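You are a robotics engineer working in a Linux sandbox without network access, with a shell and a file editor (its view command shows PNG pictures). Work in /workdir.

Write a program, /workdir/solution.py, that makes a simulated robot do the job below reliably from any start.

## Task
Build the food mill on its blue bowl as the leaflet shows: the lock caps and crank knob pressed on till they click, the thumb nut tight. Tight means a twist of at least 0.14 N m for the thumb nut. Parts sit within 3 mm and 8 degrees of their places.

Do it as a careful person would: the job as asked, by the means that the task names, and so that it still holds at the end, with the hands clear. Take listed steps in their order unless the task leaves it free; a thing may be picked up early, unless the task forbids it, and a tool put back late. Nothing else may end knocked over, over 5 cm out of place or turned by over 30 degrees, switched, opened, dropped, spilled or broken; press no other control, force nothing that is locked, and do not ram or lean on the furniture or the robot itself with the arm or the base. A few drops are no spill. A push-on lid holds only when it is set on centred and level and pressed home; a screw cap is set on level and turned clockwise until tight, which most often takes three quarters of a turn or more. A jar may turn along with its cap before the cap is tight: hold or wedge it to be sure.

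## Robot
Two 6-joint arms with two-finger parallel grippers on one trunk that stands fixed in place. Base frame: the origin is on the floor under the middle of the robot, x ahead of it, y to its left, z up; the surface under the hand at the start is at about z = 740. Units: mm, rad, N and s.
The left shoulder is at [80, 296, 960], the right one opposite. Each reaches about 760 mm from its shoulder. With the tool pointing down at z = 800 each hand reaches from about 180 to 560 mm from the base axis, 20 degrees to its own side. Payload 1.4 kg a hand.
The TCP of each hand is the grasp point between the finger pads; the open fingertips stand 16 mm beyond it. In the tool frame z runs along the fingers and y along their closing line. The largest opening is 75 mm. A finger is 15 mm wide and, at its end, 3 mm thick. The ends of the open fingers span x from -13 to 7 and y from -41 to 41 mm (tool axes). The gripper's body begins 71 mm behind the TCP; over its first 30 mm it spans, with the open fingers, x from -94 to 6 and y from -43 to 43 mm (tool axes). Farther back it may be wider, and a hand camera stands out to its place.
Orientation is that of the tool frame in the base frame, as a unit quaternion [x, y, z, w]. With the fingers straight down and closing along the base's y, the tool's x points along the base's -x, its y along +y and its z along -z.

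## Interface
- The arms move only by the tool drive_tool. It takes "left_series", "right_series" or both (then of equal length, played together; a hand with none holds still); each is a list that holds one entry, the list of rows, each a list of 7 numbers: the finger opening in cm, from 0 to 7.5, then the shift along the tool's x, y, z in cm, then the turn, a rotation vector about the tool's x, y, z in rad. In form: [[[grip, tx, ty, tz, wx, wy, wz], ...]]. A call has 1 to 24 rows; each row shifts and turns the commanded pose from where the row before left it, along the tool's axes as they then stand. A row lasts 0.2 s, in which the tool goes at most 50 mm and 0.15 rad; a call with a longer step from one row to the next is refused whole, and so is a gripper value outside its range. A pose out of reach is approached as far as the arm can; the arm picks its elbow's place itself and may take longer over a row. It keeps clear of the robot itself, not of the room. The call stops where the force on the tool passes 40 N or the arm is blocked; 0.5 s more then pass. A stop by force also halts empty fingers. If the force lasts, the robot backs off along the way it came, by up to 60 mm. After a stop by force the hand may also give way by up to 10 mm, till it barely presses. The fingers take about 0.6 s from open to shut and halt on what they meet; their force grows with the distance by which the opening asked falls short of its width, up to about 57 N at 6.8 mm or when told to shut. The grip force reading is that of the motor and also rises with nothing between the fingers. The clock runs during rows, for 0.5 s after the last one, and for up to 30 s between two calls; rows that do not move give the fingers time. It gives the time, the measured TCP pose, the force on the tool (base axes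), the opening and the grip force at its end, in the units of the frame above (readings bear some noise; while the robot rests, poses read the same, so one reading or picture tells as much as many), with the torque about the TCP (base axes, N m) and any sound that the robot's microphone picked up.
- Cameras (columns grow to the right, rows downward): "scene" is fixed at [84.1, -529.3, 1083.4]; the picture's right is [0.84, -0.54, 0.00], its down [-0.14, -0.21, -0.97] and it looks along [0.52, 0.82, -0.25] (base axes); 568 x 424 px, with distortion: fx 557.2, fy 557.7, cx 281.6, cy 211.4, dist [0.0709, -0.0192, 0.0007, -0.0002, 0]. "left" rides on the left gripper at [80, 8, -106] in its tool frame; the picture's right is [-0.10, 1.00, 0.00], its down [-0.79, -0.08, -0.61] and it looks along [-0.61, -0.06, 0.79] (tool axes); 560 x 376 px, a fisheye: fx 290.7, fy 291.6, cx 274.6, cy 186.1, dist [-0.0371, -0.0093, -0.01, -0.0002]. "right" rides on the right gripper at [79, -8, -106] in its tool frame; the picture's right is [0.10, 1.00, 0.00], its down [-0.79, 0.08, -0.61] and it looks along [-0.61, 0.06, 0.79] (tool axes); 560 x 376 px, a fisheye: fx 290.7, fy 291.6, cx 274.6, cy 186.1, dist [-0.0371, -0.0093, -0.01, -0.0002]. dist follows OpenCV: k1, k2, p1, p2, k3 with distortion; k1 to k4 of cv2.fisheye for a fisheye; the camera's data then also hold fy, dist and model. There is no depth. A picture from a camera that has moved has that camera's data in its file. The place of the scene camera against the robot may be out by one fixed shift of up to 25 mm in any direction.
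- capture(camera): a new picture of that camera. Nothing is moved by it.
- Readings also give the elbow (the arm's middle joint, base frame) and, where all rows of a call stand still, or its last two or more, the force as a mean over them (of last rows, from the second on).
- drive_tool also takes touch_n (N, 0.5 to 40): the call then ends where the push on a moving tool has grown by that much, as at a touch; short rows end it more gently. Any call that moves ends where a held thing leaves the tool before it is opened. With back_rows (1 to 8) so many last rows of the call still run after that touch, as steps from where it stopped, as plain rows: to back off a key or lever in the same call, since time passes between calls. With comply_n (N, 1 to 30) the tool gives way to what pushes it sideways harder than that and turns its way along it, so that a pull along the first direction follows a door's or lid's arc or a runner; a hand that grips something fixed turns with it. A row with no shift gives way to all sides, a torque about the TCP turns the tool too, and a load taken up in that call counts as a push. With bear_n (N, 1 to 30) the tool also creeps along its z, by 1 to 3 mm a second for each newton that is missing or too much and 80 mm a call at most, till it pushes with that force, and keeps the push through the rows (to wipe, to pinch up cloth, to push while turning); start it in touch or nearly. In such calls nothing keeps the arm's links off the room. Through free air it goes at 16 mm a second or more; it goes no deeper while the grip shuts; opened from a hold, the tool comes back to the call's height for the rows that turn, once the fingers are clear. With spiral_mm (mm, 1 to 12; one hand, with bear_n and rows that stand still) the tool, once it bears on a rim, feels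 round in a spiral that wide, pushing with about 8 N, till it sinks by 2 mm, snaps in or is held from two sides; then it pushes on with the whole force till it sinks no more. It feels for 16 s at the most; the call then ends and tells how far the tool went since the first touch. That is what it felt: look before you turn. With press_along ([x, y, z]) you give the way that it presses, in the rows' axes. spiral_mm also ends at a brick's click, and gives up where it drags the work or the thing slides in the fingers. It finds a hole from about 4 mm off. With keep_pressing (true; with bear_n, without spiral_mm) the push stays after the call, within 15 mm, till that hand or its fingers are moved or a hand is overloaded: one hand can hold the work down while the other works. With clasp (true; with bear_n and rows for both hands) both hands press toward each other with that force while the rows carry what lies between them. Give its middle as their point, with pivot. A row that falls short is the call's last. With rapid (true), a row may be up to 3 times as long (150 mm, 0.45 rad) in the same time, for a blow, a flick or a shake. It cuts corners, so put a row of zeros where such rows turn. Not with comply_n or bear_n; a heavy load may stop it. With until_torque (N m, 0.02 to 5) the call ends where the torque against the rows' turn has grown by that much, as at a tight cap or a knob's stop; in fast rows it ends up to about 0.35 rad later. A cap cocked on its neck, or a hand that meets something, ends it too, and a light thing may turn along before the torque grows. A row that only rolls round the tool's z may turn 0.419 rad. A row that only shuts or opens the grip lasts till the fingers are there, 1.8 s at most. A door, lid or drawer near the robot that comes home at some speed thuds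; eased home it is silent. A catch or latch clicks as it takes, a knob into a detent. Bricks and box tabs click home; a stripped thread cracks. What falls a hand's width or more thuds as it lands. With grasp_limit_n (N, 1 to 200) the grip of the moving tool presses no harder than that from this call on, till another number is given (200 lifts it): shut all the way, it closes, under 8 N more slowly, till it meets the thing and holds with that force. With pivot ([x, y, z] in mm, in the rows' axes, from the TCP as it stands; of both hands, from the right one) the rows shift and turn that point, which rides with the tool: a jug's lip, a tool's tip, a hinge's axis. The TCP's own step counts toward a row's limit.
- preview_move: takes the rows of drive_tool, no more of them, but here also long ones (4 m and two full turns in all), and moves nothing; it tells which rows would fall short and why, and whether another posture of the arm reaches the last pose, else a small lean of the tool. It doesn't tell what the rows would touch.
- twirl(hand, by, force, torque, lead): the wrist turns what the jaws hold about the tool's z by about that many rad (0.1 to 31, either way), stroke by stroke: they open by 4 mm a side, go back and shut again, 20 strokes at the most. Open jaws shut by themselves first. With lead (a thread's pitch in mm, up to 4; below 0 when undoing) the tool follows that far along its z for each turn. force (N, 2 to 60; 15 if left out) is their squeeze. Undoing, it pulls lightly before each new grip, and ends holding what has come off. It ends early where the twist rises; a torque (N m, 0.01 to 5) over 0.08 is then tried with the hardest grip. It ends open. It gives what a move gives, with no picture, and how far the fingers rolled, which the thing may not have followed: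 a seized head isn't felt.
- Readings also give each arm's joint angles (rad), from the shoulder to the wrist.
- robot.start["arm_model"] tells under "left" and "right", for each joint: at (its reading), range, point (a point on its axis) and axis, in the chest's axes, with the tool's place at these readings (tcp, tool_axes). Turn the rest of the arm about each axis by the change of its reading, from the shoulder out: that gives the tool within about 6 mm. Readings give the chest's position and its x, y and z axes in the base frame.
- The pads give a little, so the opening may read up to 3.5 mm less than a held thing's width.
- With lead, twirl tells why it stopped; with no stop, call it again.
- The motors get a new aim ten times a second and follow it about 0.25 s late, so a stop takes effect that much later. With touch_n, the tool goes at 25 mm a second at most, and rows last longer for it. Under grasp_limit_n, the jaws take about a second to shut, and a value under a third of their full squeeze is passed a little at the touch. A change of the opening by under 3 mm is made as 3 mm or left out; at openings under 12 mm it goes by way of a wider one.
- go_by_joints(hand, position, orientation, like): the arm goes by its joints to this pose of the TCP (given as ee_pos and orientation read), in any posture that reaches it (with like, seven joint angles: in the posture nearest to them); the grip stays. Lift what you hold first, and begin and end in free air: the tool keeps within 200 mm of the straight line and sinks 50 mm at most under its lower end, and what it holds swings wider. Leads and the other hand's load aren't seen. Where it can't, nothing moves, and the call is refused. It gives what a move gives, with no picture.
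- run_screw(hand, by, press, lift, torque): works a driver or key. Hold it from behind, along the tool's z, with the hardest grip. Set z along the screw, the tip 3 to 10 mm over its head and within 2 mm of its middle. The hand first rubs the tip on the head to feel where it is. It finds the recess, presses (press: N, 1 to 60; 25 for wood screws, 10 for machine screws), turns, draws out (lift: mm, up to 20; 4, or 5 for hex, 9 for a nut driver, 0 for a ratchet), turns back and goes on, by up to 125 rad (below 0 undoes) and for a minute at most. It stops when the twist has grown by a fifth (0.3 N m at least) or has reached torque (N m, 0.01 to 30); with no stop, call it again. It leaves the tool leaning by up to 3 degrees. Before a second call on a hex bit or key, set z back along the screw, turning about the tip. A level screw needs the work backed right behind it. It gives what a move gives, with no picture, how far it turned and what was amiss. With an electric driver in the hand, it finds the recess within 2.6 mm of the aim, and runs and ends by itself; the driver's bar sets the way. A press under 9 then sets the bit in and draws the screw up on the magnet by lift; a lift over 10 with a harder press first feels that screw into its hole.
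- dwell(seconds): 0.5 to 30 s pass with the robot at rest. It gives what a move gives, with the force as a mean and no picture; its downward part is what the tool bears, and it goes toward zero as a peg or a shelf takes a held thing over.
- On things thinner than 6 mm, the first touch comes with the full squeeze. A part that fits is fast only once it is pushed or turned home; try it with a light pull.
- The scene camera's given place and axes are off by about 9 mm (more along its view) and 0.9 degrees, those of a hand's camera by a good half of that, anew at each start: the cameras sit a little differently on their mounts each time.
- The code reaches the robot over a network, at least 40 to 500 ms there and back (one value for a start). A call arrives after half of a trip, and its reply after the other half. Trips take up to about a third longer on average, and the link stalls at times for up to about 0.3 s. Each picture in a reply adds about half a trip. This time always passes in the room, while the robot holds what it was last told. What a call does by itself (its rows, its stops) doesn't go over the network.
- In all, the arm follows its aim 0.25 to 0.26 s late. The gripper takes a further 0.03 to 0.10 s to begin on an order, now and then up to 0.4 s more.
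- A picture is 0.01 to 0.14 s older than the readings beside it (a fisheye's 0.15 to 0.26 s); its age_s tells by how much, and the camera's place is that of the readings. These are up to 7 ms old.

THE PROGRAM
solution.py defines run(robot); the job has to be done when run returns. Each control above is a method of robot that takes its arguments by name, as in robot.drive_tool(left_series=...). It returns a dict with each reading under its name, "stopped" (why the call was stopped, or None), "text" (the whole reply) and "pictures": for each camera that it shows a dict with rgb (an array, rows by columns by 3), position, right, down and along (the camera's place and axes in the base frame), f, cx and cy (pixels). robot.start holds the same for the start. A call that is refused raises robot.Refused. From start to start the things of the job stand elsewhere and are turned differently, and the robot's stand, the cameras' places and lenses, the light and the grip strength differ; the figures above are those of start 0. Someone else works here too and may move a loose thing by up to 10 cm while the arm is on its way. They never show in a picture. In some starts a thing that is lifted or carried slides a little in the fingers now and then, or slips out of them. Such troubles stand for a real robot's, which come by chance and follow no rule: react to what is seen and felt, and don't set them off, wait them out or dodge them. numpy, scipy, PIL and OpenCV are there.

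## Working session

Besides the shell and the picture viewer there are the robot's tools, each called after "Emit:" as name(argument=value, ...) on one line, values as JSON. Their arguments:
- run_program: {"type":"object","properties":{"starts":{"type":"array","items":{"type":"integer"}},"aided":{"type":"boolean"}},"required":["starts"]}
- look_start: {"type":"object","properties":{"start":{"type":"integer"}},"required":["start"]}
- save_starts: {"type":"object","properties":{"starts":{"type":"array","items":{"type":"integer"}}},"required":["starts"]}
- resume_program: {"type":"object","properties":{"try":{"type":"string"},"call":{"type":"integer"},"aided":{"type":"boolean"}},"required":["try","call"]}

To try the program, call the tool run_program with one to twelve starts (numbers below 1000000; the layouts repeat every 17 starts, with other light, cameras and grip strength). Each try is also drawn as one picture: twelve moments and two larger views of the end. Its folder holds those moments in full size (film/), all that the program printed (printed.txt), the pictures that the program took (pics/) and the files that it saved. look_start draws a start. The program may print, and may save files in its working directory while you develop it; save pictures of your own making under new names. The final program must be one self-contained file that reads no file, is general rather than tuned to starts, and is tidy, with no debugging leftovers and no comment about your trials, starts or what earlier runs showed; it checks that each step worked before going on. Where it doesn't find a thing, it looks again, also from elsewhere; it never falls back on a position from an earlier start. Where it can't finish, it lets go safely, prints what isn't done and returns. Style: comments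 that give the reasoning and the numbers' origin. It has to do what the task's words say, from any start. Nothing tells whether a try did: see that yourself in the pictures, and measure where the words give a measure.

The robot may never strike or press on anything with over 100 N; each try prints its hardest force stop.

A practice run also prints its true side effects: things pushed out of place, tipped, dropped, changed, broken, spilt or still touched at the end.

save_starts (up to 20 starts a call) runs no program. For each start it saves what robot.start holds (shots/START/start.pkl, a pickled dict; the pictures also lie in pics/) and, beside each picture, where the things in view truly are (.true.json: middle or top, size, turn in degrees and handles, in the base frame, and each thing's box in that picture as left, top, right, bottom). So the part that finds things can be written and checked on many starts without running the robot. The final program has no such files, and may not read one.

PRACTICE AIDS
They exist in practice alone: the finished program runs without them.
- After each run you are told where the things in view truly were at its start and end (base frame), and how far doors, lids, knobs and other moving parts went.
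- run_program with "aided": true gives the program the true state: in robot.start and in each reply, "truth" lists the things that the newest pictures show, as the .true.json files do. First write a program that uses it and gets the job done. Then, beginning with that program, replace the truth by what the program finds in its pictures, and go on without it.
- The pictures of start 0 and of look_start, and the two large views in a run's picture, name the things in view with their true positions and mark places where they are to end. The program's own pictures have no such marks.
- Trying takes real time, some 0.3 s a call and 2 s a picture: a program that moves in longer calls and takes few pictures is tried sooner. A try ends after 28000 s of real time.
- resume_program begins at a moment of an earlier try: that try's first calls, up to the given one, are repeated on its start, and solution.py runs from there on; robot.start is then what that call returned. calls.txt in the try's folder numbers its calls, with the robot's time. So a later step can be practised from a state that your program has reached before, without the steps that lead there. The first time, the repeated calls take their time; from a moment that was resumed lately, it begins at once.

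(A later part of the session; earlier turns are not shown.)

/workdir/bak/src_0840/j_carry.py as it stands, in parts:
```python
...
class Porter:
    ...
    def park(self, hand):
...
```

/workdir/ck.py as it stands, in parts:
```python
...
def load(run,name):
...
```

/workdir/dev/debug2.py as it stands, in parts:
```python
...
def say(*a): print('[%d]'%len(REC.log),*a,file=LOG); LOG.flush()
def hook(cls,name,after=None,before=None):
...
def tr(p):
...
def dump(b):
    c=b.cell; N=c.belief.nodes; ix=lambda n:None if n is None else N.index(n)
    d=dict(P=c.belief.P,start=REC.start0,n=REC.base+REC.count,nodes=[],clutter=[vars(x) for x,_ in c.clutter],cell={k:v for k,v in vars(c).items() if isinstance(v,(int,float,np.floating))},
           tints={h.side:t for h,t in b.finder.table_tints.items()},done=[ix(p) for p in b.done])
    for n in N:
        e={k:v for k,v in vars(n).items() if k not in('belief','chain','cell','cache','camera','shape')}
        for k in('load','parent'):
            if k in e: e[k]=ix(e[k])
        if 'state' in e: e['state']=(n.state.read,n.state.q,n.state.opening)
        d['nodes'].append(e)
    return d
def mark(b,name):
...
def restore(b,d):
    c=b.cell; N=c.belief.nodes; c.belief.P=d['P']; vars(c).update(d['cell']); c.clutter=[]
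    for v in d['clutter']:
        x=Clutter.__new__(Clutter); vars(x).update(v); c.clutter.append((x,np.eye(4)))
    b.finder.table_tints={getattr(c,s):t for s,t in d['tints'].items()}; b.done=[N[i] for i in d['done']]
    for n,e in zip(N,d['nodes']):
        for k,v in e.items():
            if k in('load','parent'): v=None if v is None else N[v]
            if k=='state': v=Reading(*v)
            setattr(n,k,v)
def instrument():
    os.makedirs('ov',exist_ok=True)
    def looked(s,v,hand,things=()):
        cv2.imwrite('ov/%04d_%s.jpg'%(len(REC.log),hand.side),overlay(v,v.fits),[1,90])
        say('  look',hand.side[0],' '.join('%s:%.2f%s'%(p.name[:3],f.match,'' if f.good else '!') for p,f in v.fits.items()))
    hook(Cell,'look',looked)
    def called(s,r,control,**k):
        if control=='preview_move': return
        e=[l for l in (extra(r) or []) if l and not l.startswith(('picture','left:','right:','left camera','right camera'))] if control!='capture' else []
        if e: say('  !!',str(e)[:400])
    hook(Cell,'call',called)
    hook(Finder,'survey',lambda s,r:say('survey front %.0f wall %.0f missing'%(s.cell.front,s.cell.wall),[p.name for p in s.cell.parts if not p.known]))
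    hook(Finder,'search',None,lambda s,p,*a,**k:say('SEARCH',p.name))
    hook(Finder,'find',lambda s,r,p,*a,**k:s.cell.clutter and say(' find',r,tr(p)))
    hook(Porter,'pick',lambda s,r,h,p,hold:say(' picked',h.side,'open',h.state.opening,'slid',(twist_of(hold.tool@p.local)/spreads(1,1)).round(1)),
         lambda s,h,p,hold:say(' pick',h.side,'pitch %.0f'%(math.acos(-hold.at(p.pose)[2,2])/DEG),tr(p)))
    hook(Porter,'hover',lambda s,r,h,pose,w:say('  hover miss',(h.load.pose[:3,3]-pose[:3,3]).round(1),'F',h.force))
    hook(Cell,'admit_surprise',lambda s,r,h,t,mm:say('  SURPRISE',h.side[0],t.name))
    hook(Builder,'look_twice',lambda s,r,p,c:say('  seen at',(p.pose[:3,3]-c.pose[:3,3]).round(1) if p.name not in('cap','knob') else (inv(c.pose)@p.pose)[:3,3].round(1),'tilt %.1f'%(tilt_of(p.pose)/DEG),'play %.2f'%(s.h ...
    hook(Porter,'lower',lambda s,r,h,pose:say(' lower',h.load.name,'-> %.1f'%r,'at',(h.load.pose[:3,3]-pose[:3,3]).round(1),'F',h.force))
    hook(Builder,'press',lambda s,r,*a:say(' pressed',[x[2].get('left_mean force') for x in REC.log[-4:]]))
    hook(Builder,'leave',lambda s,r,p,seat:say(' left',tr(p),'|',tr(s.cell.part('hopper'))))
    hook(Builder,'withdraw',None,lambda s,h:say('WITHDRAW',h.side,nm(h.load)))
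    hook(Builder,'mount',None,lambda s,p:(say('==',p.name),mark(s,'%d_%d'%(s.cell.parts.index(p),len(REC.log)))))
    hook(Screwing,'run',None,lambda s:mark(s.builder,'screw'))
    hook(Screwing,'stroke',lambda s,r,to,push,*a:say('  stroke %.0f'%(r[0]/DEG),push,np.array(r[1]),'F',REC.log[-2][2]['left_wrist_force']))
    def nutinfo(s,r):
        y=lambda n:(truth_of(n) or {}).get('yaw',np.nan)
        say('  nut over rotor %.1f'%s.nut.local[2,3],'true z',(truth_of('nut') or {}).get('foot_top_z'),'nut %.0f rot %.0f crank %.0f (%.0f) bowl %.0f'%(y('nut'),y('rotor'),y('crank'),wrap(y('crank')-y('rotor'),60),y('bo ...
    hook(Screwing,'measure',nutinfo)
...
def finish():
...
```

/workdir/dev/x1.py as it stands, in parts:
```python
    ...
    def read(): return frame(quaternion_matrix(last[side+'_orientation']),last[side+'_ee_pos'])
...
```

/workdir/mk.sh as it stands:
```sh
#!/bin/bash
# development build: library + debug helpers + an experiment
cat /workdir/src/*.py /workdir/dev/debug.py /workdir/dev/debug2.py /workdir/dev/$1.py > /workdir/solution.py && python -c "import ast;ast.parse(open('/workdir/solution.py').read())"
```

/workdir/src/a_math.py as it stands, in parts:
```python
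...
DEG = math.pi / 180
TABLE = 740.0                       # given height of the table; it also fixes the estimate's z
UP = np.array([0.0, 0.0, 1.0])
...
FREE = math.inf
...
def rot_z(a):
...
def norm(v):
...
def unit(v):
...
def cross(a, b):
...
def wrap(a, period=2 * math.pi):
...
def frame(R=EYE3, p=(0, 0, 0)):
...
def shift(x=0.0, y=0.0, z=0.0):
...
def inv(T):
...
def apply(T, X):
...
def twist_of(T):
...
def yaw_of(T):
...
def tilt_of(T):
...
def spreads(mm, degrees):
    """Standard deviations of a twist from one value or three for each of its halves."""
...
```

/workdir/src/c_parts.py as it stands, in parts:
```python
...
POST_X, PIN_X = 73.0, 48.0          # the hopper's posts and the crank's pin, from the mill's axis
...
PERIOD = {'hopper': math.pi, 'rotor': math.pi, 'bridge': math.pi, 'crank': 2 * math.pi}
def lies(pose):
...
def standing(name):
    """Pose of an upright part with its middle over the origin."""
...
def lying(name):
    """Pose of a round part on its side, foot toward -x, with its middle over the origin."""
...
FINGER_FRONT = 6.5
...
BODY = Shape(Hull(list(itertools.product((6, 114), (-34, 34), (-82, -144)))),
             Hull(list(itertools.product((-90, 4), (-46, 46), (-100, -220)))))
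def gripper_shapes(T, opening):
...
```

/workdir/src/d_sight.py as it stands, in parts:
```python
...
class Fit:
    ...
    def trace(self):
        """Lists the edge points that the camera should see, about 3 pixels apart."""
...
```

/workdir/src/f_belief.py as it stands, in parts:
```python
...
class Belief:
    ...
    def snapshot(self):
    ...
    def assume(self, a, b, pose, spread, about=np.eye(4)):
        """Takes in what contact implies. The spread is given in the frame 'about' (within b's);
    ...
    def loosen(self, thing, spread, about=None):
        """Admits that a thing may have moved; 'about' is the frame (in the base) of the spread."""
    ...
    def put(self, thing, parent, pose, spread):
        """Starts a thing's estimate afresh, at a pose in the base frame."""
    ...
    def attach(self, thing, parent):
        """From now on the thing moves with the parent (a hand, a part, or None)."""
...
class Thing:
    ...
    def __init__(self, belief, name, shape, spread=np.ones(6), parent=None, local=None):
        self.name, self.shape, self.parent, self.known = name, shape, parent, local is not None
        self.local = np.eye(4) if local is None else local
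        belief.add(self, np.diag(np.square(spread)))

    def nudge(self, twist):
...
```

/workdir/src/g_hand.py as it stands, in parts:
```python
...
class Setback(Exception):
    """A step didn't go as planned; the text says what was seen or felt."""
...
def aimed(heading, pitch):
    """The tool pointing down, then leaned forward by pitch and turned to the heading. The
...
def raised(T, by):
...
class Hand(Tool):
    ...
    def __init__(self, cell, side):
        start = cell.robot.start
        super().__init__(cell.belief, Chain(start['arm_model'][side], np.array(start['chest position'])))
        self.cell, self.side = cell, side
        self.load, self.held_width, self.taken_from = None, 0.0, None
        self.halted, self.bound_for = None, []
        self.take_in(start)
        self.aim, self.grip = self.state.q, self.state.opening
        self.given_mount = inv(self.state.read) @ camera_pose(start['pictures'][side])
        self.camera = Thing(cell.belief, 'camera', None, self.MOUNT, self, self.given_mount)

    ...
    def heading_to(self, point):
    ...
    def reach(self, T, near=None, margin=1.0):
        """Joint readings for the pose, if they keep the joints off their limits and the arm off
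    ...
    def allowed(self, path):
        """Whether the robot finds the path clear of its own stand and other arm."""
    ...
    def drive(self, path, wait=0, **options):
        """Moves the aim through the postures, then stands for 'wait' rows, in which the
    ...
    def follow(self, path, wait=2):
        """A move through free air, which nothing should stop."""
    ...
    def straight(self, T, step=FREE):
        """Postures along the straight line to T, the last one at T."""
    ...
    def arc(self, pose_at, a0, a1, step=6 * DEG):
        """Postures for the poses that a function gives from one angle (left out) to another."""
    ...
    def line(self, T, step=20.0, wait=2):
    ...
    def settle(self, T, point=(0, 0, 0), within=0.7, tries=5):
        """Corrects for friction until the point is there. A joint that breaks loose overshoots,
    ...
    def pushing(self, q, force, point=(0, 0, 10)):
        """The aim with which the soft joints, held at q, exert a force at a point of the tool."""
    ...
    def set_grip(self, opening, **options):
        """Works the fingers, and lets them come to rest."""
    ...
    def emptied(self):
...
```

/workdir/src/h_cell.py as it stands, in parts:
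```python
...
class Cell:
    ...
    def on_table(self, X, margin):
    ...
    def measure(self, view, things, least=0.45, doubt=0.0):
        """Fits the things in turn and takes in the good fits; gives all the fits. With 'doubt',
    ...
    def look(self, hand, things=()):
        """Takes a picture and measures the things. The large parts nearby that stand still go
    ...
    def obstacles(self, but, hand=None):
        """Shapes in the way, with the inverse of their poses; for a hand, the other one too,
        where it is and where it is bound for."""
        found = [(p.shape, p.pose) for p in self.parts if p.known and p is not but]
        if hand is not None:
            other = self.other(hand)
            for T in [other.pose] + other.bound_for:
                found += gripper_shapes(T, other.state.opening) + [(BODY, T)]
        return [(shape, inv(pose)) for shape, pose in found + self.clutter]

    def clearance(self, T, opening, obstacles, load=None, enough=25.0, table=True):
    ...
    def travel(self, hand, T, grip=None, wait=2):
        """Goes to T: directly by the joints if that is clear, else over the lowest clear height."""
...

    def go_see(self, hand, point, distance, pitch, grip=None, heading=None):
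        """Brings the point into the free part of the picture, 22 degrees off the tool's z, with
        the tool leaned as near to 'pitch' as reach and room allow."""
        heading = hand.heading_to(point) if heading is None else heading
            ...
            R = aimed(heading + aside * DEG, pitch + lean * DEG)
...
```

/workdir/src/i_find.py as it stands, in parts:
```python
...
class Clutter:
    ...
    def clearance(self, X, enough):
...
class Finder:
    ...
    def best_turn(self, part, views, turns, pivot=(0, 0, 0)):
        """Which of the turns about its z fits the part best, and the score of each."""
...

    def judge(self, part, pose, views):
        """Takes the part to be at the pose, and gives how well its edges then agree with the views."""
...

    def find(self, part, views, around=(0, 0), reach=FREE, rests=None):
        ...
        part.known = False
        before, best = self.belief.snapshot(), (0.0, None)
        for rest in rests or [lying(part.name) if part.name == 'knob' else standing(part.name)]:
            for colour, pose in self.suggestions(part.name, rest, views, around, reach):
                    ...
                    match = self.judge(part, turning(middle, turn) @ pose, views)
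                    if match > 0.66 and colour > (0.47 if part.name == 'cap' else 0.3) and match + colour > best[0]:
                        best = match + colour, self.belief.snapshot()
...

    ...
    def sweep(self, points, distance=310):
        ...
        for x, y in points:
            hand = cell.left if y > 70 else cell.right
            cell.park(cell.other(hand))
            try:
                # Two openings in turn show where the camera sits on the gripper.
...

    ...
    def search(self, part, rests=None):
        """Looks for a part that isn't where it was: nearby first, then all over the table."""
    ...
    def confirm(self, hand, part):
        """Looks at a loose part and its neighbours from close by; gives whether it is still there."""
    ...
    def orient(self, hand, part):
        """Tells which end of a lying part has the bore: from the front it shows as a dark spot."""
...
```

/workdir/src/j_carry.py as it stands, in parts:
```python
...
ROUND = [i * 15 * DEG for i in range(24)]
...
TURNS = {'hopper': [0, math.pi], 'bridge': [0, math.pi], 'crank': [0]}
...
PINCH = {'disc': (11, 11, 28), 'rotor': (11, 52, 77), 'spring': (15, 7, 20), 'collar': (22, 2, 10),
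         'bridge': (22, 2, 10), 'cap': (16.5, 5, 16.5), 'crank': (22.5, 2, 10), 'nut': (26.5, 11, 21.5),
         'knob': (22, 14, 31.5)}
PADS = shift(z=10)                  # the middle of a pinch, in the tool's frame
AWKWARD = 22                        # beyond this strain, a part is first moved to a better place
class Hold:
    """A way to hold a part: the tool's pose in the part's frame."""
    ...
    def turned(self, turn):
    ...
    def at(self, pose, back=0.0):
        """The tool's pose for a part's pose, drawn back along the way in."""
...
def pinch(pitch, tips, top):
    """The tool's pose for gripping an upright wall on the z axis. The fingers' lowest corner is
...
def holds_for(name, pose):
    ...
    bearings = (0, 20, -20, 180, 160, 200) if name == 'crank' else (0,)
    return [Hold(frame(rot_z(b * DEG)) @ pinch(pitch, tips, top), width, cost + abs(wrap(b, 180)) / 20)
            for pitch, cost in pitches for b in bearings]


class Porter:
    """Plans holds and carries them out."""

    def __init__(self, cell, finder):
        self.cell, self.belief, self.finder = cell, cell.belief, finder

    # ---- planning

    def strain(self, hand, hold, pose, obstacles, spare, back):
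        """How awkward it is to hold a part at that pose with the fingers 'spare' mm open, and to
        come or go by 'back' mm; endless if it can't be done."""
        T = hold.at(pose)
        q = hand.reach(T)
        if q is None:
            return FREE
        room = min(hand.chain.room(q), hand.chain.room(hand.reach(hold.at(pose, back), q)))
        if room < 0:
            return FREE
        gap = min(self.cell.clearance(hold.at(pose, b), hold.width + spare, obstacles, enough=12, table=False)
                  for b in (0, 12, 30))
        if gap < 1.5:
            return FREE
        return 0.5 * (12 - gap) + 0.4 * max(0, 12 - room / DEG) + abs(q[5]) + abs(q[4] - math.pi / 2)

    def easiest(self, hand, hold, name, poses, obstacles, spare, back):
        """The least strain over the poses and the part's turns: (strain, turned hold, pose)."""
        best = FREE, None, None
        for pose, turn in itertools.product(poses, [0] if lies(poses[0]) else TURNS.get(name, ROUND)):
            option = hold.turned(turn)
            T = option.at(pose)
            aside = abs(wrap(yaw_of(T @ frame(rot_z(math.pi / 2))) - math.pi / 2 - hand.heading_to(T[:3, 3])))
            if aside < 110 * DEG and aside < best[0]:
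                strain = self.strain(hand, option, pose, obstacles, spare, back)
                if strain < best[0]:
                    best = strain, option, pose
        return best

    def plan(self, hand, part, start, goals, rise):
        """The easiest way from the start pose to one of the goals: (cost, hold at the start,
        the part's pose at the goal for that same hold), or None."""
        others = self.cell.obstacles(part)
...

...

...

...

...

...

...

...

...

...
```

```bash
cd /workdir; python - <<'EOF'
def sub(f,a,b,n=1):
    s=open(f).read(); assert s.count(a)>=1,(f,a); assert n==0 or s.count(a)==n,(f,a,s.count(a)); open(f,'w').write(s.replace(a,b))
f='src/i_find.py'
sub(f,"""        before, best = self.belief.snapshot(), (0.0, None)
""","""        # Edges and colour must agree; more so for a cap, which has the spring's outline.
        before, best = self.belief.snapshot(), (1.25 if part.name == 'cap' else 1.0, None)
""")
sub(f,"if match > 0.66 and colour > (0.47 if part.name == 'cap' else 0.3) and match + colour > best[0]:","if match > 0.66 and match + colour > best[0]:")
sub(f,"""    def judge(self""","""    def find_turn(self, part, seat, views):
        \"\"\"Finds how a part that sits on the mill is turned; gives whether the views show it.\"\"\"
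        def place(turn):
            self.belief.put(part, part.parent, part.parent.pose @ seat @ frame(rot_z(turn)), spreads(0.5, (1, 1, 3)))

        place(0)
        place(self.best_turn(part, views, np.arange(0, PERIOD[part.name], 4 * DEG))[0])
        return max(self.cell.measure(view, [part])[part].match for view in views) > 0.6

    def judge(self""")

f='src/j_carry.py'
s=open(f).read()
a=s.index("class Porter:")
s=s[:a]+'''class Porter:
    """Plans holds and carries them out."""

    def __init__(self, cell, finder):
        self.cell, self.belief, self.finder = cell, cell.belief, finder
        self.shunned = []           # tool poses at which a grasp has failed

    # ---- planning

    def strain(self, hand, hold, pose, obstacles, spare, back):
        """How awkward it is to hold a part at that pose with the fingers 'spare' mm open, and to
        come or go by 'back' mm; endless if it can't be done."""
        T = hold.at(pose)
        q = hand.reach(T)
        if q is None:
            return FREE
        room = min(hand.chain.room(q), hand.chain.room(hand.reach(hold.at(pose, back), q)))
        if room < 0:
            return FREE
        gap = min(self.cell.clearance(hold.at(pose, b), hold.width + spare, obstacles, enough=12, table=False)
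                  for b in (0, 12, 30))
        if gap < 1.5:
            return FREE
        failures = sum(norm(twist_of(inv(S) @ T) / spreads(12, 12)) < 1 for S in self.shunned)
        return 0.5 * (12 - gap) + 0.4 * max(0, 12 - room / DEG) + abs(q[5]) + abs(q[4] - math.pi / 2) + 6 * failures

    def options(self, hand, hold, name, poses, obstacles, spare, back):
        """Over the poses and the part's turns, easiest first: (strain, turned hold, pose)."""
        found = []
        for pose, turn in itertools.product(poses, [0] if lies(poses[0]) else TURNS.get(name, ROUND)):
            option = hold.turned(turn) if hold.axis is None else hold.turned(turn, hold.axis)
            T = option.at(pose)
            aside = abs(wrap(yaw_of(T @ frame(rot_z(math.pi / 2))) - math.pi / 2 - hand.heading_to(T[:3, 3])))
            found.append((aside, option, pose))
        weighed = []
        for aside, option, pose in sorted(found, key=lambda f: f[0]):
            if aside < min([110 * DEG] + [w[0] + 0.5 for w in weighed]):
                weighed.append((self.strain(hand, option, pose, obstacles, spare, back), option, pose))
        return sorted((w for w in weighed if w[0] < FREE), key=lambda w: w[0])

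    def plan(self, hand, part, goals, rise, start=None):
        """The easiest way from the part's pose, or from a supposed one, to one of the goals:
        (cost, hold at the start, the part's pose at the goal for that same hold)."""
        pose = part.pose if start is None else start
        others = self.cell.obstacles(part)
        best = FREE, None, None
        for hold in sorted(holds_for(part.name, pose), key=lambda h: h.cost):
            takings = hold.cost < best[0] and self.options(
                hand, hold, part.name, [pose], others + [(part.shape, inv(pose))], 20, 45)
            givings = takings and self.options(hand, hold, part.name, goals, others, 8, rise)
            for there, taken, _ in takings if givings else []:
                here, given, goal = givings[0]
                cost = hold.cost + there + here
                # Only the robot knows where its own body and other arm are in the way.
                if cost < best[0] and (start is not None or hand.allowed([hand.reach(taken.at(pose, b)) for b in (45, 0)])):
                    best = cost, taken, given.at(goal) @ inv(taken.tool)
        return best

    def free_poses(self, part, rest):
        """For each place that both arms reach, the best first: the poses in which the part can
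        rest there with room for the fingers."""
        others = self.cell.obstacles(part)

        def room(X):
            return min(shape.clearance(apply(into, X), 90) for shape, into in others)

        spots = []
        for x, y in itertools.product(range(300, 601, 20), range(-140, 241, 20)):
            gap = room(np.array([(x, y, TABLE + z) for z in (3, 15, 30, 60)], float))
            if gap > 20 and x > self.cell.front + 25:
                spots.append((math.hypot(x - 390, y - 70) / 30 + max(0, 45 + min(part.shape.spread, 45) - gap) / 4, x, y))
        for _, x, y in sorted(spots):
            poses = [frame(rot_z(a), (x, y, TABLE)) @ rest for a in (ROUND[::2] if part.name in TURNS or lies(rest) else [0])]
            clouds = [apply(pose, part.shape.cloud) for pose in poses]
            poses = [pose for pose, X in zip(poses, clouds) if self.cell.on_table(X, 15).all() and room(X) > 12]
            if poses:
                yield poses

    # ---- holding

    def grasp(self, hand, part, hold):
        cell = self.cell
        self.shunned.append(hold.at(part.pose))
        span = min(hold.width + 24, 75)
        cell.travel(hand, hold.at(part.pose, 45), max(span, 45))
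        for back in (14, 1):
            if not cell.look(hand, [part]).fits[part].good:
                raise Setback(f'the {part.name} is not where it was seen')
            hand.grip = span
            hand.line(hold.at(part.pose, back), step=6 + back)
        hand.settle(hold.at(part.pose), (0, 0, 12), within=1.0)
        hand.set_grip(0, grasp_limit_n=200)
        # The pads give, so the opening reads up to 3.5 mm short of the width.
        if not max(hold.width - 4.5, 1.5) < hand.state.opening < hold.width + 2.5:
            raise Setback(f'the fingers closed to {hand.state.opening} mm on the {part.name}')
        self.shunned.pop()
        if part.parent is None:
            part.last_rest = part.pose
        self.belief.attach(part, hand)
        hand.load, hand.held_width = part, hand.state.opening
        # The pads centre the part and square it up; along them it stays where it was.
        self.belief.loosen(part, spreads((0.4, 2, 0.4), (3, 1, 3)), hand.pose @ PADS)
        self.belief.assume(hand, part, inv(hold.tool), spreads((FREE, 0.3, FREE), (1, FREE, 1)), hold.tool @ PADS)

    def pick(self, hand, part, hold, lift=35):
        self.grasp(hand, part, hold)
        hand.line(raised(hand.pose, lift))
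        self.check_load(hand)

    def check_load(self, hand, things=()):
        """Measures how the part lies in the fingers by now, and the things too."""
        part = hand.load
        if hand.emptied():
            raise Setback(f'the {part.name} has slipped out of the fingers')
        self.belief.loosen(part, spreads((0.7, 0.05, 0.7), (0.2, 2, 0.2)), hand.pose @ PADS)
        before = self.belief.snapshot()
        view = self.cell.look(hand, [*things, part])
        # A part that is mostly hidden, deep in the hopper, tells nothing either way.
        if view.fits[part].match < 0.6 and view.fits[part].seen > 0.25:
            first = self.belief.snapshot()
            self.belief.restore(before)
            self.belief.loosen(part, spreads((4, 0.2, 4), (0.5, 10, 0.5)), hand.pose @ PADS)
            if self.cell.measure(view, [*things, part])[part].match < view.fits[part].match + 0.05:
                self.belief.restore(first)
                if not view.fits[part].good:
                    raise Setback(f'the {part.name} can\\'t be made out in the fingers')
        return view

    def tool_for(self, hand, pose):
        """The tool's pose that gives the held part this pose."""
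        return pose @ inv(hand.load.local)

    def hover(self, hand, pose, within):
        """Brings the held part's foot there."""
        T = self.tool_for(hand, pose)
        hand.line(T, 12)
        hand.settle(T, hand.load.local[:3, 3], within)

    def lower(self, hand, pose):
        """Lowers the held part toward the pose until it bears on something, and gives how high
        over the pose that is. In free air friction changes the force read by up to 3 N."""
        def height():
            return hand.load.pose[2, 3] - pose[2, 3]

        free, planned, level = hand.force[2], hand.straight(self.tool_for(hand, raised(pose, height())))[-1], height()
        while level > -9 and hand.force[2] < free + 4:
            level -= 3
            q = hand.straight(self.tool_for(hand, raised(pose, level)))[-1]
            hand.drive([hand.aim + q - planned + 0.6 * (planned - hand.state.q)], 2)
            planned = q
            if hand.halted or hand.emptied():
                raise Setback(f'lowering the {hand.load.name} was stopped: {hand.halted}')
        return height() + hand.SAG * (hand.force[2] - free)

    def feel(self, hand, pose):
        """Feels for the hole in a spiral, and gives the height over the pose afterwards. The
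        spiral is wide, because the loose shaft leans along by up to 3 mm before anything slides."""
        hand.drive([], 2, bear_n=5, spiral_mm=6, press_along=(-hand.pose[2, :3]).tolist())
        hand.aim = hand.state.q
        return hand.load.pose[2, 3] - pose[2, 3] + 5 * hand.SAG

    def let_go(self, hand, parent, spare=10, back=40):
        part = hand.load
        hand.aim = hand.state.q
        self.belief.attach(part, parent)
        hand.load = None
        hand.set_grip(hand.state.opening + spare)
        hand.line(raised(hand.pose, back))

    def set_down(self, hand, pose):
        part = hand.load
        self.cell.travel(hand, self.tool_for(hand, raised(pose, 30)))
        self.check_load(hand)
        self.hover(hand, raised(pose, 5), 1.5)
        self.lower(hand, pose)
        self.let_go(hand, None, 14)
        self.belief.loosen(part, spreads(2, 3))
        self.belief.assume(None, part, pose, spreads((FREE, FREE, 0.15), (0.1, 0.1, FREE)), frame(pose[:3, :3].T))
        self.cell.look(hand, [part])

    # ---- fetching

    def locate(self, part):
        """Makes sure where a part is just now."""
        if not (part.known and self.finder.confirm(self.cell.nearer(part.middle), part)):
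            self.finder.search(part)
        if lies(part.pose):
            self.finder.orient(self.cell.nearer(part.middle), part)

    def approach(self, part, goals, rise):
        """Gets the part to where the left hand can take it to one of the goals; gives the hold
        and that goal."""
        cell = self.cell
        self.locate(part)
        cell.park(cell.right)
        cost, hold, goal = self.plan(cell.left, part, goals, rise)
        if cost > AWKWARD and part.parent is None and self.bring_near(part, goals, rise):
            cell.park(cell.right)
            cost, hold, goal = self.plan(cell.left, part, goals, rise)
        if hold is None:
            raise Setback(f'there is no way to hold the {part.name}')
        return hold, goal

    def bring_near(self, part, goals, rise):
        """Moves the part to where the left hand can take it well; gives whether there was a way."""
        cell = self.cell
        cell.park(cell.left)
        rest = lying(part.name) if lies(part.pose) else standing(part.name)
        for poses in itertools.islice(self.free_poses(part, rest), 10):
            poses = [p for p in poses if self.plan(cell.left, part, goals, rise, p)[0] < AWKWARD]
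            if poses:
                _, hold, pose, hand = min(((*self.plan(h, part, poses, 35), h) for h in cell.hands), key=lambda p: p[0])
                if hold is not None:
                    self.pick(hand, part, hold)
                    self.set_down(hand, pose)
                    return True
        return False
'''
open(f,'w').write(s)
EOF
```

```text
(no output)
```

```bash
cd /workdir; python - <<'EOF'
def sub(f,a,b,n=1):
    s=open(f).read(); assert s.count(a)>=1,(f,a); assert n==0 or s.count(a)==n,(f,a,s.count(a)); open(f,'w').write(s.replace(a,b))
f='src/j_carry.py'
sub(f,"hold.turned(turn) if hold.axis is None else hold.turned(turn, hold.axis)","hold.turned(turn)")
sub(f,"self.cell.nearer(","self.cell.hand_for(",0)
sub(f,"""    return [Hold(frame(rot_z(b * DEG)) @ pinch(pitch, tips, top), width, cost + abs(wrap(b, 180)) / 20)
            for pitch, cost in pitches for b in bearings]
""","""    found = [Hold(frame(rot_z(b * DEG)) @ pinch(pitch, tips, top), width, cost + abs(wrap(b, 180)) / 20)
             for pitch, cost in pitches for b in bearings]
    if name == 'crank':
        # Where there is no room at its hub, it is first moved by its pin.
        found += [Hold(frame(rot_z(b), (PIN_X, 0, 0)) @ pinch(pitch, 11, 26), 8, AWKWARD + cost)
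                  for pitch, cost in pitches[:5] for b in ROUND[::2]]
    return found
""")
sub('src/f_belief.py',"""        self.local = np.eye(4) if local is None else local
""","""        self.local = np.eye(4) if local is None else local
        self.last_rest = None       # where it was taken from the table
""")
sub('src/g_hand.py',"self.load, self.held_width, self.taken_from = None, 0.0, None","self.load, self.held_width = None, 0.0")
sub('src/h_cell.py',"""    def go_see(self""","""    def hand_for(self, point, divide=-20):
        \"\"\"The hand on the point's side of a y, with the other one out of its way.\"\"\"
        hand = self.left if point[1] > divide else self.right
        self.park(self.other(hand))
        return hand

    def go_see(self""")
sub('src/i_find.py',"""            hand = cell.left if y > 70 else cell.right
            cell.park(cell.other(hand))
""","""            hand = cell.hand_for((x, y), 70)
""")
EOF
cat > src/k_build.py <<'EOF'
# ----------------------------------------------------------------------------------------------
# Building the mill, in the leaflet's order.
# ----------------------------------------------------------------------------------------------

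# For each part: what carries it, the height of its foot over that one's, how far above that
# seat it first meets the mill, and how high over the seat it is brought in.
SEATS = {'hopper': ('bowl', 44, 10, 45), 'disc': ('hopper', 3, 10, 90), 'rotor': ('disc', 3, 26, 85),
         'spring': ('rotor', 34, 65, 85), 'collar': ('rotor', 54, 45, 65), 'bridge': ('hopper', 71, 34, 55),
         'cap': ('hopper', 81, 11, 35), 'crank': ('rotor', 77.5, 21, 45), 'nut': ('rotor', 95.5, 4, 35),
         'knob': ('crank', 6, 19.5, 40)}
CLICKING = ('cap', 'knob')
HEX = 60 * DEG                      # the crank sits on a hexagon of the shaft
ATTEMPTS = 6                        # for each part


class Builder:
    def __init__(self, robot):
        self.cell = Cell(robot)
        self.finder = Finder(self.cell)
        self.porter = Porter(self.cell, self.finder)
        self.belief, self.hand = self.cell.belief, self.cell.left
        self.done = [self.cell.part('bowl')]
        self.clicked = {}           # the seats of the parts that have clicked home

    # ---- putting a part on

    def seats(self, part):
        """The poses that the part may take, in the frame of what carries it."""
        carrier, height = SEATS[part.name][:2]
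        if part.name == 'hopper':
            # With the ears toward the left arm, the fingers later close across the bridge.
            bowl = self.cell.part(carrier).pose
            ahead = self.hand.heading_to(bowl[:3, 3]) - yaw_of(bowl)
            return [frame(rot_z(ahead + a * DEG), height * UP) for a in (0, 15, -15)]
        if part.name == 'cap':
            taken = [np.sign(p.local[0, 3]) for p in self.done if p.name == 'cap']
            return [shift(side * POST_X, 0, height) for side in (1, -1) if side not in taken]
        if part.name == 'crank':
            return [frame(rot_z(k * HEX), height * UP) for k in range(6)]
        return [shift(PIN_X * (part.name == 'knob'), 0, height)]

    def disturb(self, mm):
        """Admits that a touch may have shifted the mill, and moved what is loose in it."""
        steady = self.cell.part('bridge') in self.done
        play = {'bowl': ((1, 1, 0), 0), 'hopper': ((0.1, 0.1, 0), (0, 0, 1)), 'disc': ((0.4, 0.4, 0), 0),
                'rotor': (0, (0, 0, 3)) if steady else ((0.5, 0.5, 0), (0.4, 0.4, 3)), 'crank': (0, (0, 0, 3))}
        for part in self.done:
            if part.name in play:
                self.belief.loosen(part, mm * spreads(*play[part.name]))

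    def look_twice(self, part, carrier):
        """Each camera is unsure along its own line of sight; the two cross at about 60 degrees."""
        self.porter.check_load(self.hand, [carrier])
        self.cell.look(self.cell.right, [carrier, part])

    def bring(self, part, carrier):
        """Brings the part over its seat, with the other camera watching; gives that seat."""
        cell, porter, hand = self.cell, self.porter, self.hand
        meets, rise = SEATS[part.name][2:]
        hold, goal = porter.approach(part, [carrier.pose @ s for s in self.seats(part)], rise)
        seat = inv(carrier.pose) @ goal
        porter.pick(hand, part, hold, 35 if part.parent is None else rise)
        cell.travel(hand, porter.tool_for(hand, raised(carrier.pose @ seat, rise)))
        self.disturb(0.5)
        view = porter.check_load(hand, [carrier])
        if not any(view.fits[p].good for p in view.fits if p in self.done):
            raise Setback('the mill is not where it was seen')
        hand.bound_for = [porter.tool_for(hand, raised(carrier.pose @ seat, z)) for z in (0, rise / 2)]
        cell.go_see(cell.right, apply(carrier.pose @ seat, max(meets, rise - 30) * UP),
                    270 if part.name == 'hopper' else 230, 62 * DEG, 75)
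        hand.bound_for = []
        cell.look(cell.right, [carrier, part])
        return seat

    def insert(self, part, carrier, seat):
        """Lowers the part until it rests on its seat. The bores have about 0.5 mm of play; where
        one catches, the hand feels for it, and failing that lifts the part and measures again."""
        porter, hand = self.porter, self.hand
        level = SEATS[part.name][2] + 3
        # The soft arm tells a height to about 2 mm; what clicks stands 2 mm proud before it does.
        seated = 6.5 if part.name in CLICKING else 2.5 if part.name == 'nut' else 4.5
        for tries in range(6):
            hand.line(porter.tool_for(hand, raised(carrier.pose @ seat, level + 2)))
            for looks in range(4):
                self.look_twice(part, carrier)
                goal = carrier.pose @ seat
                if looks and norm((part.pose - goal)[:2, 3]) < 0.45:
                    break
                porter.hover(hand, raised(goal, level), 0.4)
            height = porter.lower(hand, goal)
            if height > seated and (tries or part.name not in ('hopper', 'disc', 'bridge')):
                height = porter.feel(hand, goal)
                self.disturb(1.0)
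                if height < seated:
                    porter.hover(hand, raised(goal, max(height, 1.0)), 1.0)
            if height < seated:
                return
            level, hand.aim = height + 3, hand.state.q
            self.disturb(0.5)
        raise Setback(f'the {part.name} catches {height:.0f} mm over its seat')

    def press(self, part, goal, clicks):
        """Pushes harder and harder until the part clicks. The push leans toward the middle of
        the bowl's foot, so that it can't tip the mill."""
        hand = self.hand
        inward = (self.cell.part('bowl').pose[:3, 3] - goal[:3, 3]) * (1, 1, 0)
        direction = unit(unit(inward) * (norm(inward) - 42) / 125 - UP)
        q = hand.straight(self.porter.tool_for(hand, goal))[-1]
        for asked in range(12, 61, 6):      # about 0.6 of it arrives
            if self.cell.clicks > clicks:
                break
            hand.drive([hand.pushing(q, asked * direction)], 3)
            if hand.halted:
                break
        hand.drive([q], 2)
        if self.cell.clicks == clicks:
            raise Setback(f'the {part.name} does not click')

    def check_seat(self, part, carrier, seat):
        """Looks whether the part sits. Sideways its bore holds it; its height and lean may be amiss."""
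        cell = self.cell
        # A free crank droops by about 8 degrees until the nut is on.
        droop = 5 if part.name == 'crank' else 0
        self.disturb(0.7)
        self.belief.loosen(part, spreads(1.5, (1.5, 1.5 + droop, 1.5)))
        self.belief.assume(carrier, part, seat, spreads((0.6, 0.6, FREE), FREE))
        seen, height, lean = False, FREE, FREE
        for hand, pitch in ((cell.left, None), (cell.right, None), (cell.left, 5), (cell.left, 30)):
            if pitch is not None:
                if seen and abs(height) < 2.5 and lean < 5 + 2 * droop:
                    break
                self.belief.loosen(part, spreads((0, 0, 2), (2, 2, 0)))
                cell.go_see(hand, part.middle, 200, pitch * DEG, 75)
            seen |= cell.look(hand, [carrier, part]).fits[part].good
            off = inv(seat) @ part.local
            height, lean = off[2, 3], tilt_of(off) / DEG
        if not seen:
            raise Setback(f'the {part.name} is not seen on the mill')
        if abs(height) > 2.5 or lean > 5 + 2 * droop:
            raise Setback(f'the {part.name} sits {height:.1f} mm high and leans by {lean:.0f} degrees')
        self.belief.assume(carrier, part, seat, spreads((0.5, 0.5, 0.3), (0.3, FREE if droop else 0.3, FREE)))

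    def mount(self, part):
        """Puts the part on, going on from wherever an earlier attempt has left it."""
        cell, carrier = self.cell, self.cell.part(SEATS[part.name][0])
        if part.name == 'hopper':
            self.porter.locate(carrier)
        if part in self.clicked:
            seat = self.clicked[part]
        elif part.name != 'nut' or part.parent is not carrier:
            clicks = cell.clicks
            seat = self.bring(part, carrier)
            self.insert(part, carrier, seat)
            if part.name in CLICKING:
                self.press(part, carrier.pose @ seat, clicks)
                self.clicked[part] = seat
            if part.name != 'nut':
                self.porter.let_go(self.hand, carrier, 16 if part.name == 'hopper' else 10, 70 if part.name == 'disc' else 45)
        if part.name == 'nut':
            Screwing(self, part).run()
        else:
            self.check_seat(part, carrier, seat)

    # ---- setbacks

    def withdraw(self, hand):
        """Lifts the hand clear, and puts back on the table what it holds."""
        part = hand.load
        hand.aim, hand.bound_for = hand.state.q, []
        if part is not None and hand.emptied():
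            self.belief.attach(part, None)
            hand.load = part = None
        if part is None:
            hand.set_grip(min(hand.state.opening + 12, 75))
        for rise in (70, 45, 20):
            if hand.reach(raised(hand.pose, rise), hand.state.q) is not None:
                hand.line(raised(hand.pose, rise), 12)
                break
        if part is not None:
            self.cell.park(self.cell.other(hand))
            self.porter.set_down(hand, part.last_rest)

    def recover(self):
        for hand in self.cell.hands:
            for _ in range(3):
                try:
                    self.withdraw(hand)
                    break
                except Setback as setback:
                    print(f'While clearing the {hand.side} hand: {setback}.')

    def persist(self, step, *arguments):
        """Tries a step until it works; gives whether it did."""
        for _ in range(ATTEMPTS):
            try:
                step(*arguments)
                return True
            except Setback as setback:
                print(f'Setback: {setback}.')
                self.recover()
        return False

    def clear_hands(self):
        for hand in self.cell.hands:
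            self.cell.park(hand)

    def build(self):
        if self.persist(self.finder.survey):
            for part in self.cell.parts[1:]:
                if not self.persist(self.mount, part):
                    break
                self.done.append(part)
        self.persist(self.clear_hands)
        missing = [part.name for part in self.cell.parts if part not in self.done]
        print('Not put on: ' + ', '.join(missing) + '.' if missing else 'The food mill is built.')


EOF
cat > src/l_screw.py <<'EOF'
NUT_HOME, THREAD = 89.0, 1.0        # the nut's foot over the rotor's when screwed down; the pitch
# N m beyond the friction of a free stroke. The task asks for 0.14; the readings scatter by 0.03.
TIGHT = 0.25


class Screwing:
    """Screws the thumb nut down and tightens it. The mill stands too far off for the tool to
    point straight down, so the leaning tool swings about the shaft, stroke by stroke. The rotor
    would turn along before the nut is tight, so the other hand stops the crank."""

    def __init__(self, builder, nut):
        self.builder, self.cell, self.belief, self.hand, self.nut = builder, builder.cell, builder.belief, builder.hand, nut
        self.rotor, self.crank = self.cell.part('rotor'), self.cell.part('crank')
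        if self.hand.load is None:
            builder.porter.grasp(self.hand, nut, builder.porter.approach(nut, [nut.pose], 45)[0])
        self.cell.park(self.cell.right)
        self.belief.attach(nut, self.rotor)
        self.hand.load = None
        self.belief.assume(self.rotor, nut, frame(rot_z(yaw_of(nut.local)), nut.local[2, 3] * UP),
                           spreads((0.3, 0.3, FREE), (0.2, 0.2, FREE)))
        self.heading = self.hand.heading_to(nut.middle)
        self.angle = wrap(yaw_of(self.hand.pose) + math.pi - self.heading)
        self.hold = inv(frame(rot_z(self.heading + self.angle), nut.pose[:3, 3])) @ self.hand.pose

    def pose(self, angle):
        return frame(rot_z(self.heading + angle), self.nut.pose[:3, 3]) @ self.hold

    def widest(self, side):
        """How far the tool can swing to that side."""
        hand, obstacles = self.hand, self.cell.obstacles(self.nut, self.hand)
        for limit in np.arange(80, -31, -10) * side * DEG:
            try:
                path = hand.arc(self.pose, self.angle, limit + side * 4 * DEG)
            except Setback:
                continue
            if (hand.chain.room(path[-1]) > 3 * DEG and self.cell.clearance(self.pose(limit), 37, obstacles) > 5
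                    and self.cell.apart(hand, self.pose(limit)) > 12 and hand.allowed(path)):
                return limit
        raise Setback('there is no room to turn the nut')

    def stroke(self, to, push, step=FREE, enough=FREE):
        """Turns the held nut while pushing down, until the twist is enough twice in a row.
        Gives the twists read after each step."""
        hand, asked, twists = self.hand, 1.5 * push, []
        start = hand.pose
        q = hand.straight(self.pose(self.angle))[-1]
        for _ in range(4):
            hand.drive([hand.pushing(q, -asked * UP)], 2)
            if push < 10 or hand.force[2] > push - 2 or hand.halted:
                break
            asked += 1.2 * (push - hand.force[2])
        for a in np.linspace(self.angle, to, 2 + int(abs(to - self.angle) / step))[1:]:
            hand.drive([hand.pushing(q, -asked * UP) for q in hand.arc(self.pose, self.angle, a, min(step / 2, 6 * DEG))])
            if hand.halted:
                raise Setback(f'turning the nut was stopped: {hand.halted}')
            self.angle = a
            twists.append(hand.torque[2] + cross((hand.pose[:3, 3] - self.nut.pose[:3, 3]) / 1000, hand.force)[2])
            if len(twists) > 1 and np.mean(twists[-2:]) > enough:
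                break
        hand.drive(hand.straight(self.pose(self.angle)), 2)
        sunk = THREAD * wrap(yaw_of(start) - yaw_of(hand.pose)) / (2 * math.pi)
        self.nut.local = raised(self.nut.local, -min(sunk, self.proud()))
        return twists

    def proud(self):
        return self.nut.local[2, 3] - NUT_HOME

    def open(self):
        self.hand.set_grip(PINCH['nut'][0] + 10)
        self.hold = pinch(math.acos(-self.hold[2, 2]), *PINCH['nut'][1:])

    def swing(self, angle):
        self.hand.follow(self.hand.arc(self.pose, self.angle, angle))
        self.angle = angle

    def regrip(self, angle, look=True):
        hand = self.hand
        self.swing(angle)
        if look:
            self.measure()
        hand.settle(self.pose(angle), PADS[:3, 3], 1.0, 3)
        hand.set_grip(0, grasp_limit_n=200)
        if abs(hand.state.opening - PINCH['nut'][0] + 1) > 3:
            raise Setback(f'the fingers closed to {hand.state.opening} mm on the nut')

    def measure(self):
        self.builder.disturb(1.2)
        self.belief.loosen(self.nut, spreads((0.3, 0.3, 0.5), 0))
        return self.cell.look(self.hand, [self.nut]).fits[self.nut].good

    def find_crank(self):
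        """The crank may have turned along by any amount."""
        cell = self.cell
        cell.go_see(cell.right, self.nut.middle, 260, 45 * DEG, 75)
        views = [cell.look(hand, [self.nut]) for hand in cell.hands]
        if not self.builder.finder.find_turn(self.crank, shift(z=SEATS['crank'][1]), views):
            raise Setback('the crank is not seen on the mill')

    def set_stop(self):
        """Puts the other hand's shut fingertips into the way of the crank's pin: 10 mm inside
        its circle, and 6 mm over the crank's arm."""
        cell, right = self.cell, self.cell.right
        obstacles = cell.obstacles(None, right)
        for aside, pitch in itertools.product((15, 0, 30, -15), (70, 78, 62)):
            axis = apply(self.crank.pose, 12 * UP)
            heading = right.heading_to(axis) + aside * DEG
            R = aimed(heading, pitch * DEG)
            T = frame(R, axis - rot_z(heading) @ (PIN_X - 10, 0, 0) - R @ (FINGER_FRONT, 0, 16))
            way = [T @ shift(z=-back) for back in (50, 25, 0)]
            if (all(right.reach(P) is not None and cell.clearance(P, 0, obstacles) > 6 for P in way)
                    and right.allowed([right.reach(P) for P in way])):
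                cell.travel(right, way[0])
                cell.look(right, [self.crank])
                T = shift(*(apply(self.crank.pose, 12 * UP) - axis)) @ T
                right.set_grip(0, grasp_limit_n=10)
                right.line(T, 10)
                right.settle(T, (0, 0, 16), 1.2, 3)
                return
        raise Setback('there is no room to stop the crank')

    def run_down(self):
        """Wide strokes, till the nut is within a turn of home. Gives the twist read meanwhile."""
        low, high, twists = self.widest(-1), self.widest(1), []
        for count in range(36):
            twists += self.stroke(low, 6, 25 * DEG if count < 4 else FREE)
            self.open()
            if count > 0 and self.proud() < 1.0:
                return float(np.median(twists))
            self.regrip(high, count % 2 == 0)
        raise Setback('the nut does not go down the thread')

    def tighten(self, enough):
        """The push keeps the mill from sliding or tipping under the stop's few newtons."""
        low, high = self.widest(-1), self.widest(1)
        for _ in range(36):
            self.regrip(high)
            twists = self.stroke(low, 20, 6 * DEG, enough)
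            self.open()
            if np.mean(twists[-2:]) > enough:
                return
        raise Setback('the nut does not get tight')

    def run(self):
        hand, right = self.hand, self.cell.right
        friction = self.run_down()
        self.swing(self.widest(-1) / 2)
        self.find_crank()
        self.set_stop()
        self.tighten(friction + TIGHT)
        hand.line(raised(hand.pose, 45))
        right.aim = right.state.q
        right.line(right.pose @ shift(z=-50))
        self.find_crank()
        if self.proud() > 2:
            raise Setback(f'the nut is tight {self.proud():.1f} mm short of the crank')


def run(robot):
    Builder(robot).build()
EOF
python - <<'EOF'
def sub(f,a,b,n=1):
    s=open(f).read(); assert s.count(a)>=1,(f,a); assert n==0 or s.count(a)==n,(f,a,s.count(a)); open(f,'w').write(s.replace(a,b))
import os; os.chdir('/workdir')
sub('src/h_cell.py',"""        if hand is not None:
            other = self.other(hand)
            for T in [other.pose] + other.bound_for:
                found += gripper_shapes(T, other.state.opening) + [(BODY, T)]
        return [(shape, inv(pose)) for shape, pose in found + self.clutter]
""","""        return [(shape, inv(pose)) for shape, pose in found + self.clutter] + (self.other_hand(hand) if hand else [])

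    def other_hand(self, hand):
        other = self.other(hand)
        return [(shape, inv(pose)) for T in [other.pose] + other.bound_for
                for shape, pose in gripper_shapes(T, other.state.opening) + [(BODY, T)]]
""")
sub('src/l_screw.py',"""        hand, obstacles = self.hand, self.cell.obstacles(self.nut, self.hand)
""","""        hand, other = self.hand, self.cell.other_hand(self.hand)
""")
sub('src/l_screw.py',"""            if (hand.chain.room(path[-1]) > 3 * DEG and self.cell.clearance(self.pose(limit), 37, obstacles) > 5
                    and self.cell.apart(hand, self.pose(limit)) > 12 and hand.allowed(path)):
""","""            if hand.chain.room(path[-1]) > 3 * DEG and self.cell.clearance(self.pose(limit), 37, other) > 10 and hand.allowed(path):
""")
f='dev/debug2.py'
sub(f,"hook(Builder,'leave',lambda s,r,p,seat:say(' left',tr(p),'|',tr(s.cell.part('hopper'))))","hook(Builder,'check_seat',lambda s,r,p,c,seat:say(' left',tr(p),'|',tr(s.cell.part('hopper'))))\n    hook(Porter,'feel',lambda s,r,h,pose:say(' feel',h.load.name,'-> %.1f'%r,'at',(h.load.pose[:3,3]-pose[:3,3]).round(1),'F',h.force))\n    hook(Screwing,'find_crank',lambda s,r:say(' crank found',tr(s.crank),'nut proud %.1f'%s.proud()))\n    hook(Screwing,'set_stop',lambda s,r:say(' stop set',s.cell.right.pose[:3,3]-s.crank.pose[:3,3],s.cell.right.pose[:3,2]),lambda s:mark(s.builder,'stop'))\n    hook(Screwing,'widest',lambda s,r,side:say('  widest %.0f'%(r/DEG)))\n    hook(Setback,'__init__',None,lambda s,t:'reach' in t or say('SETBACK',t))")
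sub(f,"say('  stroke %.0f'%(r[0]/DEG),push,np.array(r[1]),'F',REC.log[-2][2]['left_wrist_force'])","say('  stroke',push,np.array(r),'F',REC.log[-2][2]['left_wrist_force'],'R',s.cell.right.force)")
sub(f,"done=[ix(p) for p in b.done])","done=[ix(p) for p in b.done],clicked={ix(p):s for p,s in b.clicked.items()})")
sub(f,"b.done=[N[i] for i in d['done']]","b.done=[N[i] for i in d['done']]; b.done+=[p for p in c.parts[:1] if p not in b.done]; b.clicked={N[i]:s for i,s in d.get('clicked',{}).items()}")
sub(f,"    hook(Setback,'__init__',None,lambda s,t:'reach' in t or say('SETBACK',t))","    Setback.__init__=lambda s,t:(Exception.__init__(s,t),say('SETBACK',t) if not 'turn is out' in t else 0)[0]")
EOF
grep -h "CHECKPOINT 10_" runs/028_start{39,41,45}/trace.txt
cat > dev/x18.py <<'EOF'
def run(robot):
    import glob
    for s in (39,41,45):
        ck=glob.glob('/workdir/runs/028_start%d/ck_10_*.pkl'%s)[0]
        if norm(np.array(pickle.load(open(ck,'rb'))['nodes'][0]['state'][0][:3,3])-robot.start['left_ee_pos'])<1: break
    b=start(robot,ck)
    try:
        for p in b.cell.parts[10:]:
            if b.persist(b.mount,p): b.done.append(p)
        b.clear_hands()
    except Exception as e:
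        import traceback; traceback.print_exc()
    finally: mark(b,'end'); finish()
EOF
./mk.sh x18
```

```text
[833] CHECKPOINT 10_833 call 992 cpu 53 clock [808.8]
[778] CHECKPOINT 10_778 call 952 cpu 53 clock [925.4]
[669] CHECKPOINT 10_669 call 793 cpu 44 clock [743.0]
```

Emit:
resume_program(try="028_start45", call=793, aided=true)

```text
start 45: the program ran to its end; ended at 751 s after 9 calls; force stops 0; side effects: none; picture: runs/033_start45/film.png
truly, at the start (base frame, mm): mill bowl middle [538.0, 150.0, 771.0], turned -89.0 degrees; mill hopper middle [586.0, 352.0, 786.0], turned -72.0 degrees; sieve disc middle [640.0, -144.0, 754.0], turned -39.0 degrees; mill rotor middle [603.0, 0.0, 790.0], turned -54.0 degrees; rotor spring middle [453.0, 257.0, 750.0], turned -30.0 degrees; spring collar middle [327.0, 281.0, 745.0], turned -25.0 degrees; mill bridge middle [474.0, -70.0, 745.0], turned 26.0 degrees; mill crank middle [415.0, 304.0, 753.0], turned 59.0 degrees; lock cap middle [389.0, 241.0, 748.0], turned -160.0 degrees; lock cap middle [322.0, 121.0, 748.0], turned -25.0 degrees; thumb nut middle [397.0, 115.0, 751.0], turned 94.0 degrees; crank knob middle [337.0, 66.0, 751.0], turned -65.0 degrees; red tin lid middle [359.0, -271.0, 746.0], turned -91.0 degrees; annatto tin middle [444.0, -272.0, 764.0], turned -91.0 degrees; orange tin lid middle [358.0, -351.0, 746.0], turned -91.0 degrees; thyme tin middle [443.0, -352.0, 764.0], turned -91.0 degrees
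truly, at the end (base frame, mm): mill bowl middle [538.0, 150.0, 771.0], turned -89.0 degrees; mill hopper middle [538.0, 149.0, 830.0], turned -33.0 degrees; mill rotor middle [539.0, 150.0, 840.0], turned -47.0 degrees; rotor spring middle [539.0, 149.0, 834.0], turned -77.0 degrees; spring collar middle [538.0, 149.0, 849.0], turned -44.0 degrees; mill bridge middle [538.0, 149.0, 860.0], turned -33.0 degrees; mill crank middle [556.0, 132.0, 880.0], turned -47.0 degrees; lock cap middle [477.0, 189.0, 873.0], turned -162.0 degrees; lock cap middle [600.0, 110.0, 873.0], turned -11.0 degrees; thumb nut middle [397.0, 115.0, 751.0], turned 94.0 degrees; crank knob middle [337.0, 66.0, 751.0], turned -65.0 degrees; red tin lid middle [359.0, -271.0, 746.0], turned -91.0 degrees; orange tin lid middle [358.0, -351.0, 746.0], turned -91.0 degrees; annatto tin middle [444.0, -272.0, 764.0], turned -91.0 degrees; thyme tin middle [443.0, -352.0, 764.0], turned -91.0 degrees; green tin lid middle [356.0, -431.0, 746.0], turned -91.0 degrees
Traceback (most recent call last):
  File "solution.py", line 2556, in run
    if b.persist(b.mount,p): b.done.append(p)
       ~~~~~~~~~^^^^^^^^^^^
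  File "solution.py", line 2149, in persist
    step(*arguments)
    ~~~~^^^^^^^^^^^^
  File "solution.py", line 2468, in g
    r=f(self,*a,**k)
  File "solution.py", line 2105, in mount
    seat = self.bring(part, carrier)
  File "solution.py", line 2015, in bring
    porter.pick(hand, part, hold, 35 if part.parent is None else rise)
    ~~~~~~~~~~~^^^^^^^^^^^^^^^^^^^^^^^^^^^^^^^^^^^^^^^^^^^^^^^^^^^^^^^
  File "solution.py", line 2467, in g
    if before: before(self,*a,**k)
               ~~~~~~^^^^^^^^^^^^^
TypeError: instrument.<locals>.<lambda>() takes 4 positional arguments but 5 were given
```

```bash
cd /workdir; cat runs/033_start45/printed.txt; grep -vE "  look|hover miss|seen at" runs/033_start45/trace.txt | sed -E 's/hopper est.*true/hop/; s/true z//' | cut -c1-170
```

```text
Traceback (most recent call last):
  File "solution.py", line 2556, in run
    if b.persist(b.mount,p): b.done.append(p)
       ~~~~~~~~~^^^^^^^^^^^
  File "solution.py", line 2149, in persist
    step(*arguments)
    ~~~~^^^^^^^^^^^^
  File "solution.py", line 2468, in g
    r=f(self,*a,**k)
  File "solution.py", line 2105, in mount
    seat = self.bring(part, carrier)
  File "solution.py", line 2015, in bring
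    porter.pick(hand, part, hold, 35 if part.parent is None else rise)
    ~~~~~~~~~~~^^^^^^^^^^^^^^^^^^^^^^^^^^^^^^^^^^^^^^^^^^^^^^^^^^^^^^^
  File "solution.py", line 2467, in g
    if before: before(self,*a,**k)
               ~~~~~~^^^^^^^^^^^^^
TypeError: instrument.<locals>.<lambda>() takes 4 positional arguments but 5 were given
[0] == nut
[0] CHECKPOINT 10_0 call 793 cpu 1 clock []
[4] CHECKPOINT end call 802 cpu 1 clock [750.2]
```

```bash
cd /workdir; sed -i "s/lambda s,r,h,p,hold:say(' picked'/lambda s,r,h,p,hold,*a:say(' picked'/; s/lambda s,h,p,hold:say(' pick'/lambda s,h,p,hold,*a:say(' pick'/" dev/debug2.py; ./mk.sh x18; cat > show.sh <<'EOF'
#!/bin/bash
# condensed trace
grep -vE "  look|hover miss|seen at|CHECKPOINT" /workdir/runs/$1/trace.txt | sed -E 's/hopper est.*true/hop/; s/true z//' | cut -c1-${2:-170}
EOF
chmod +x show.sh
```

```text
(no output)
```

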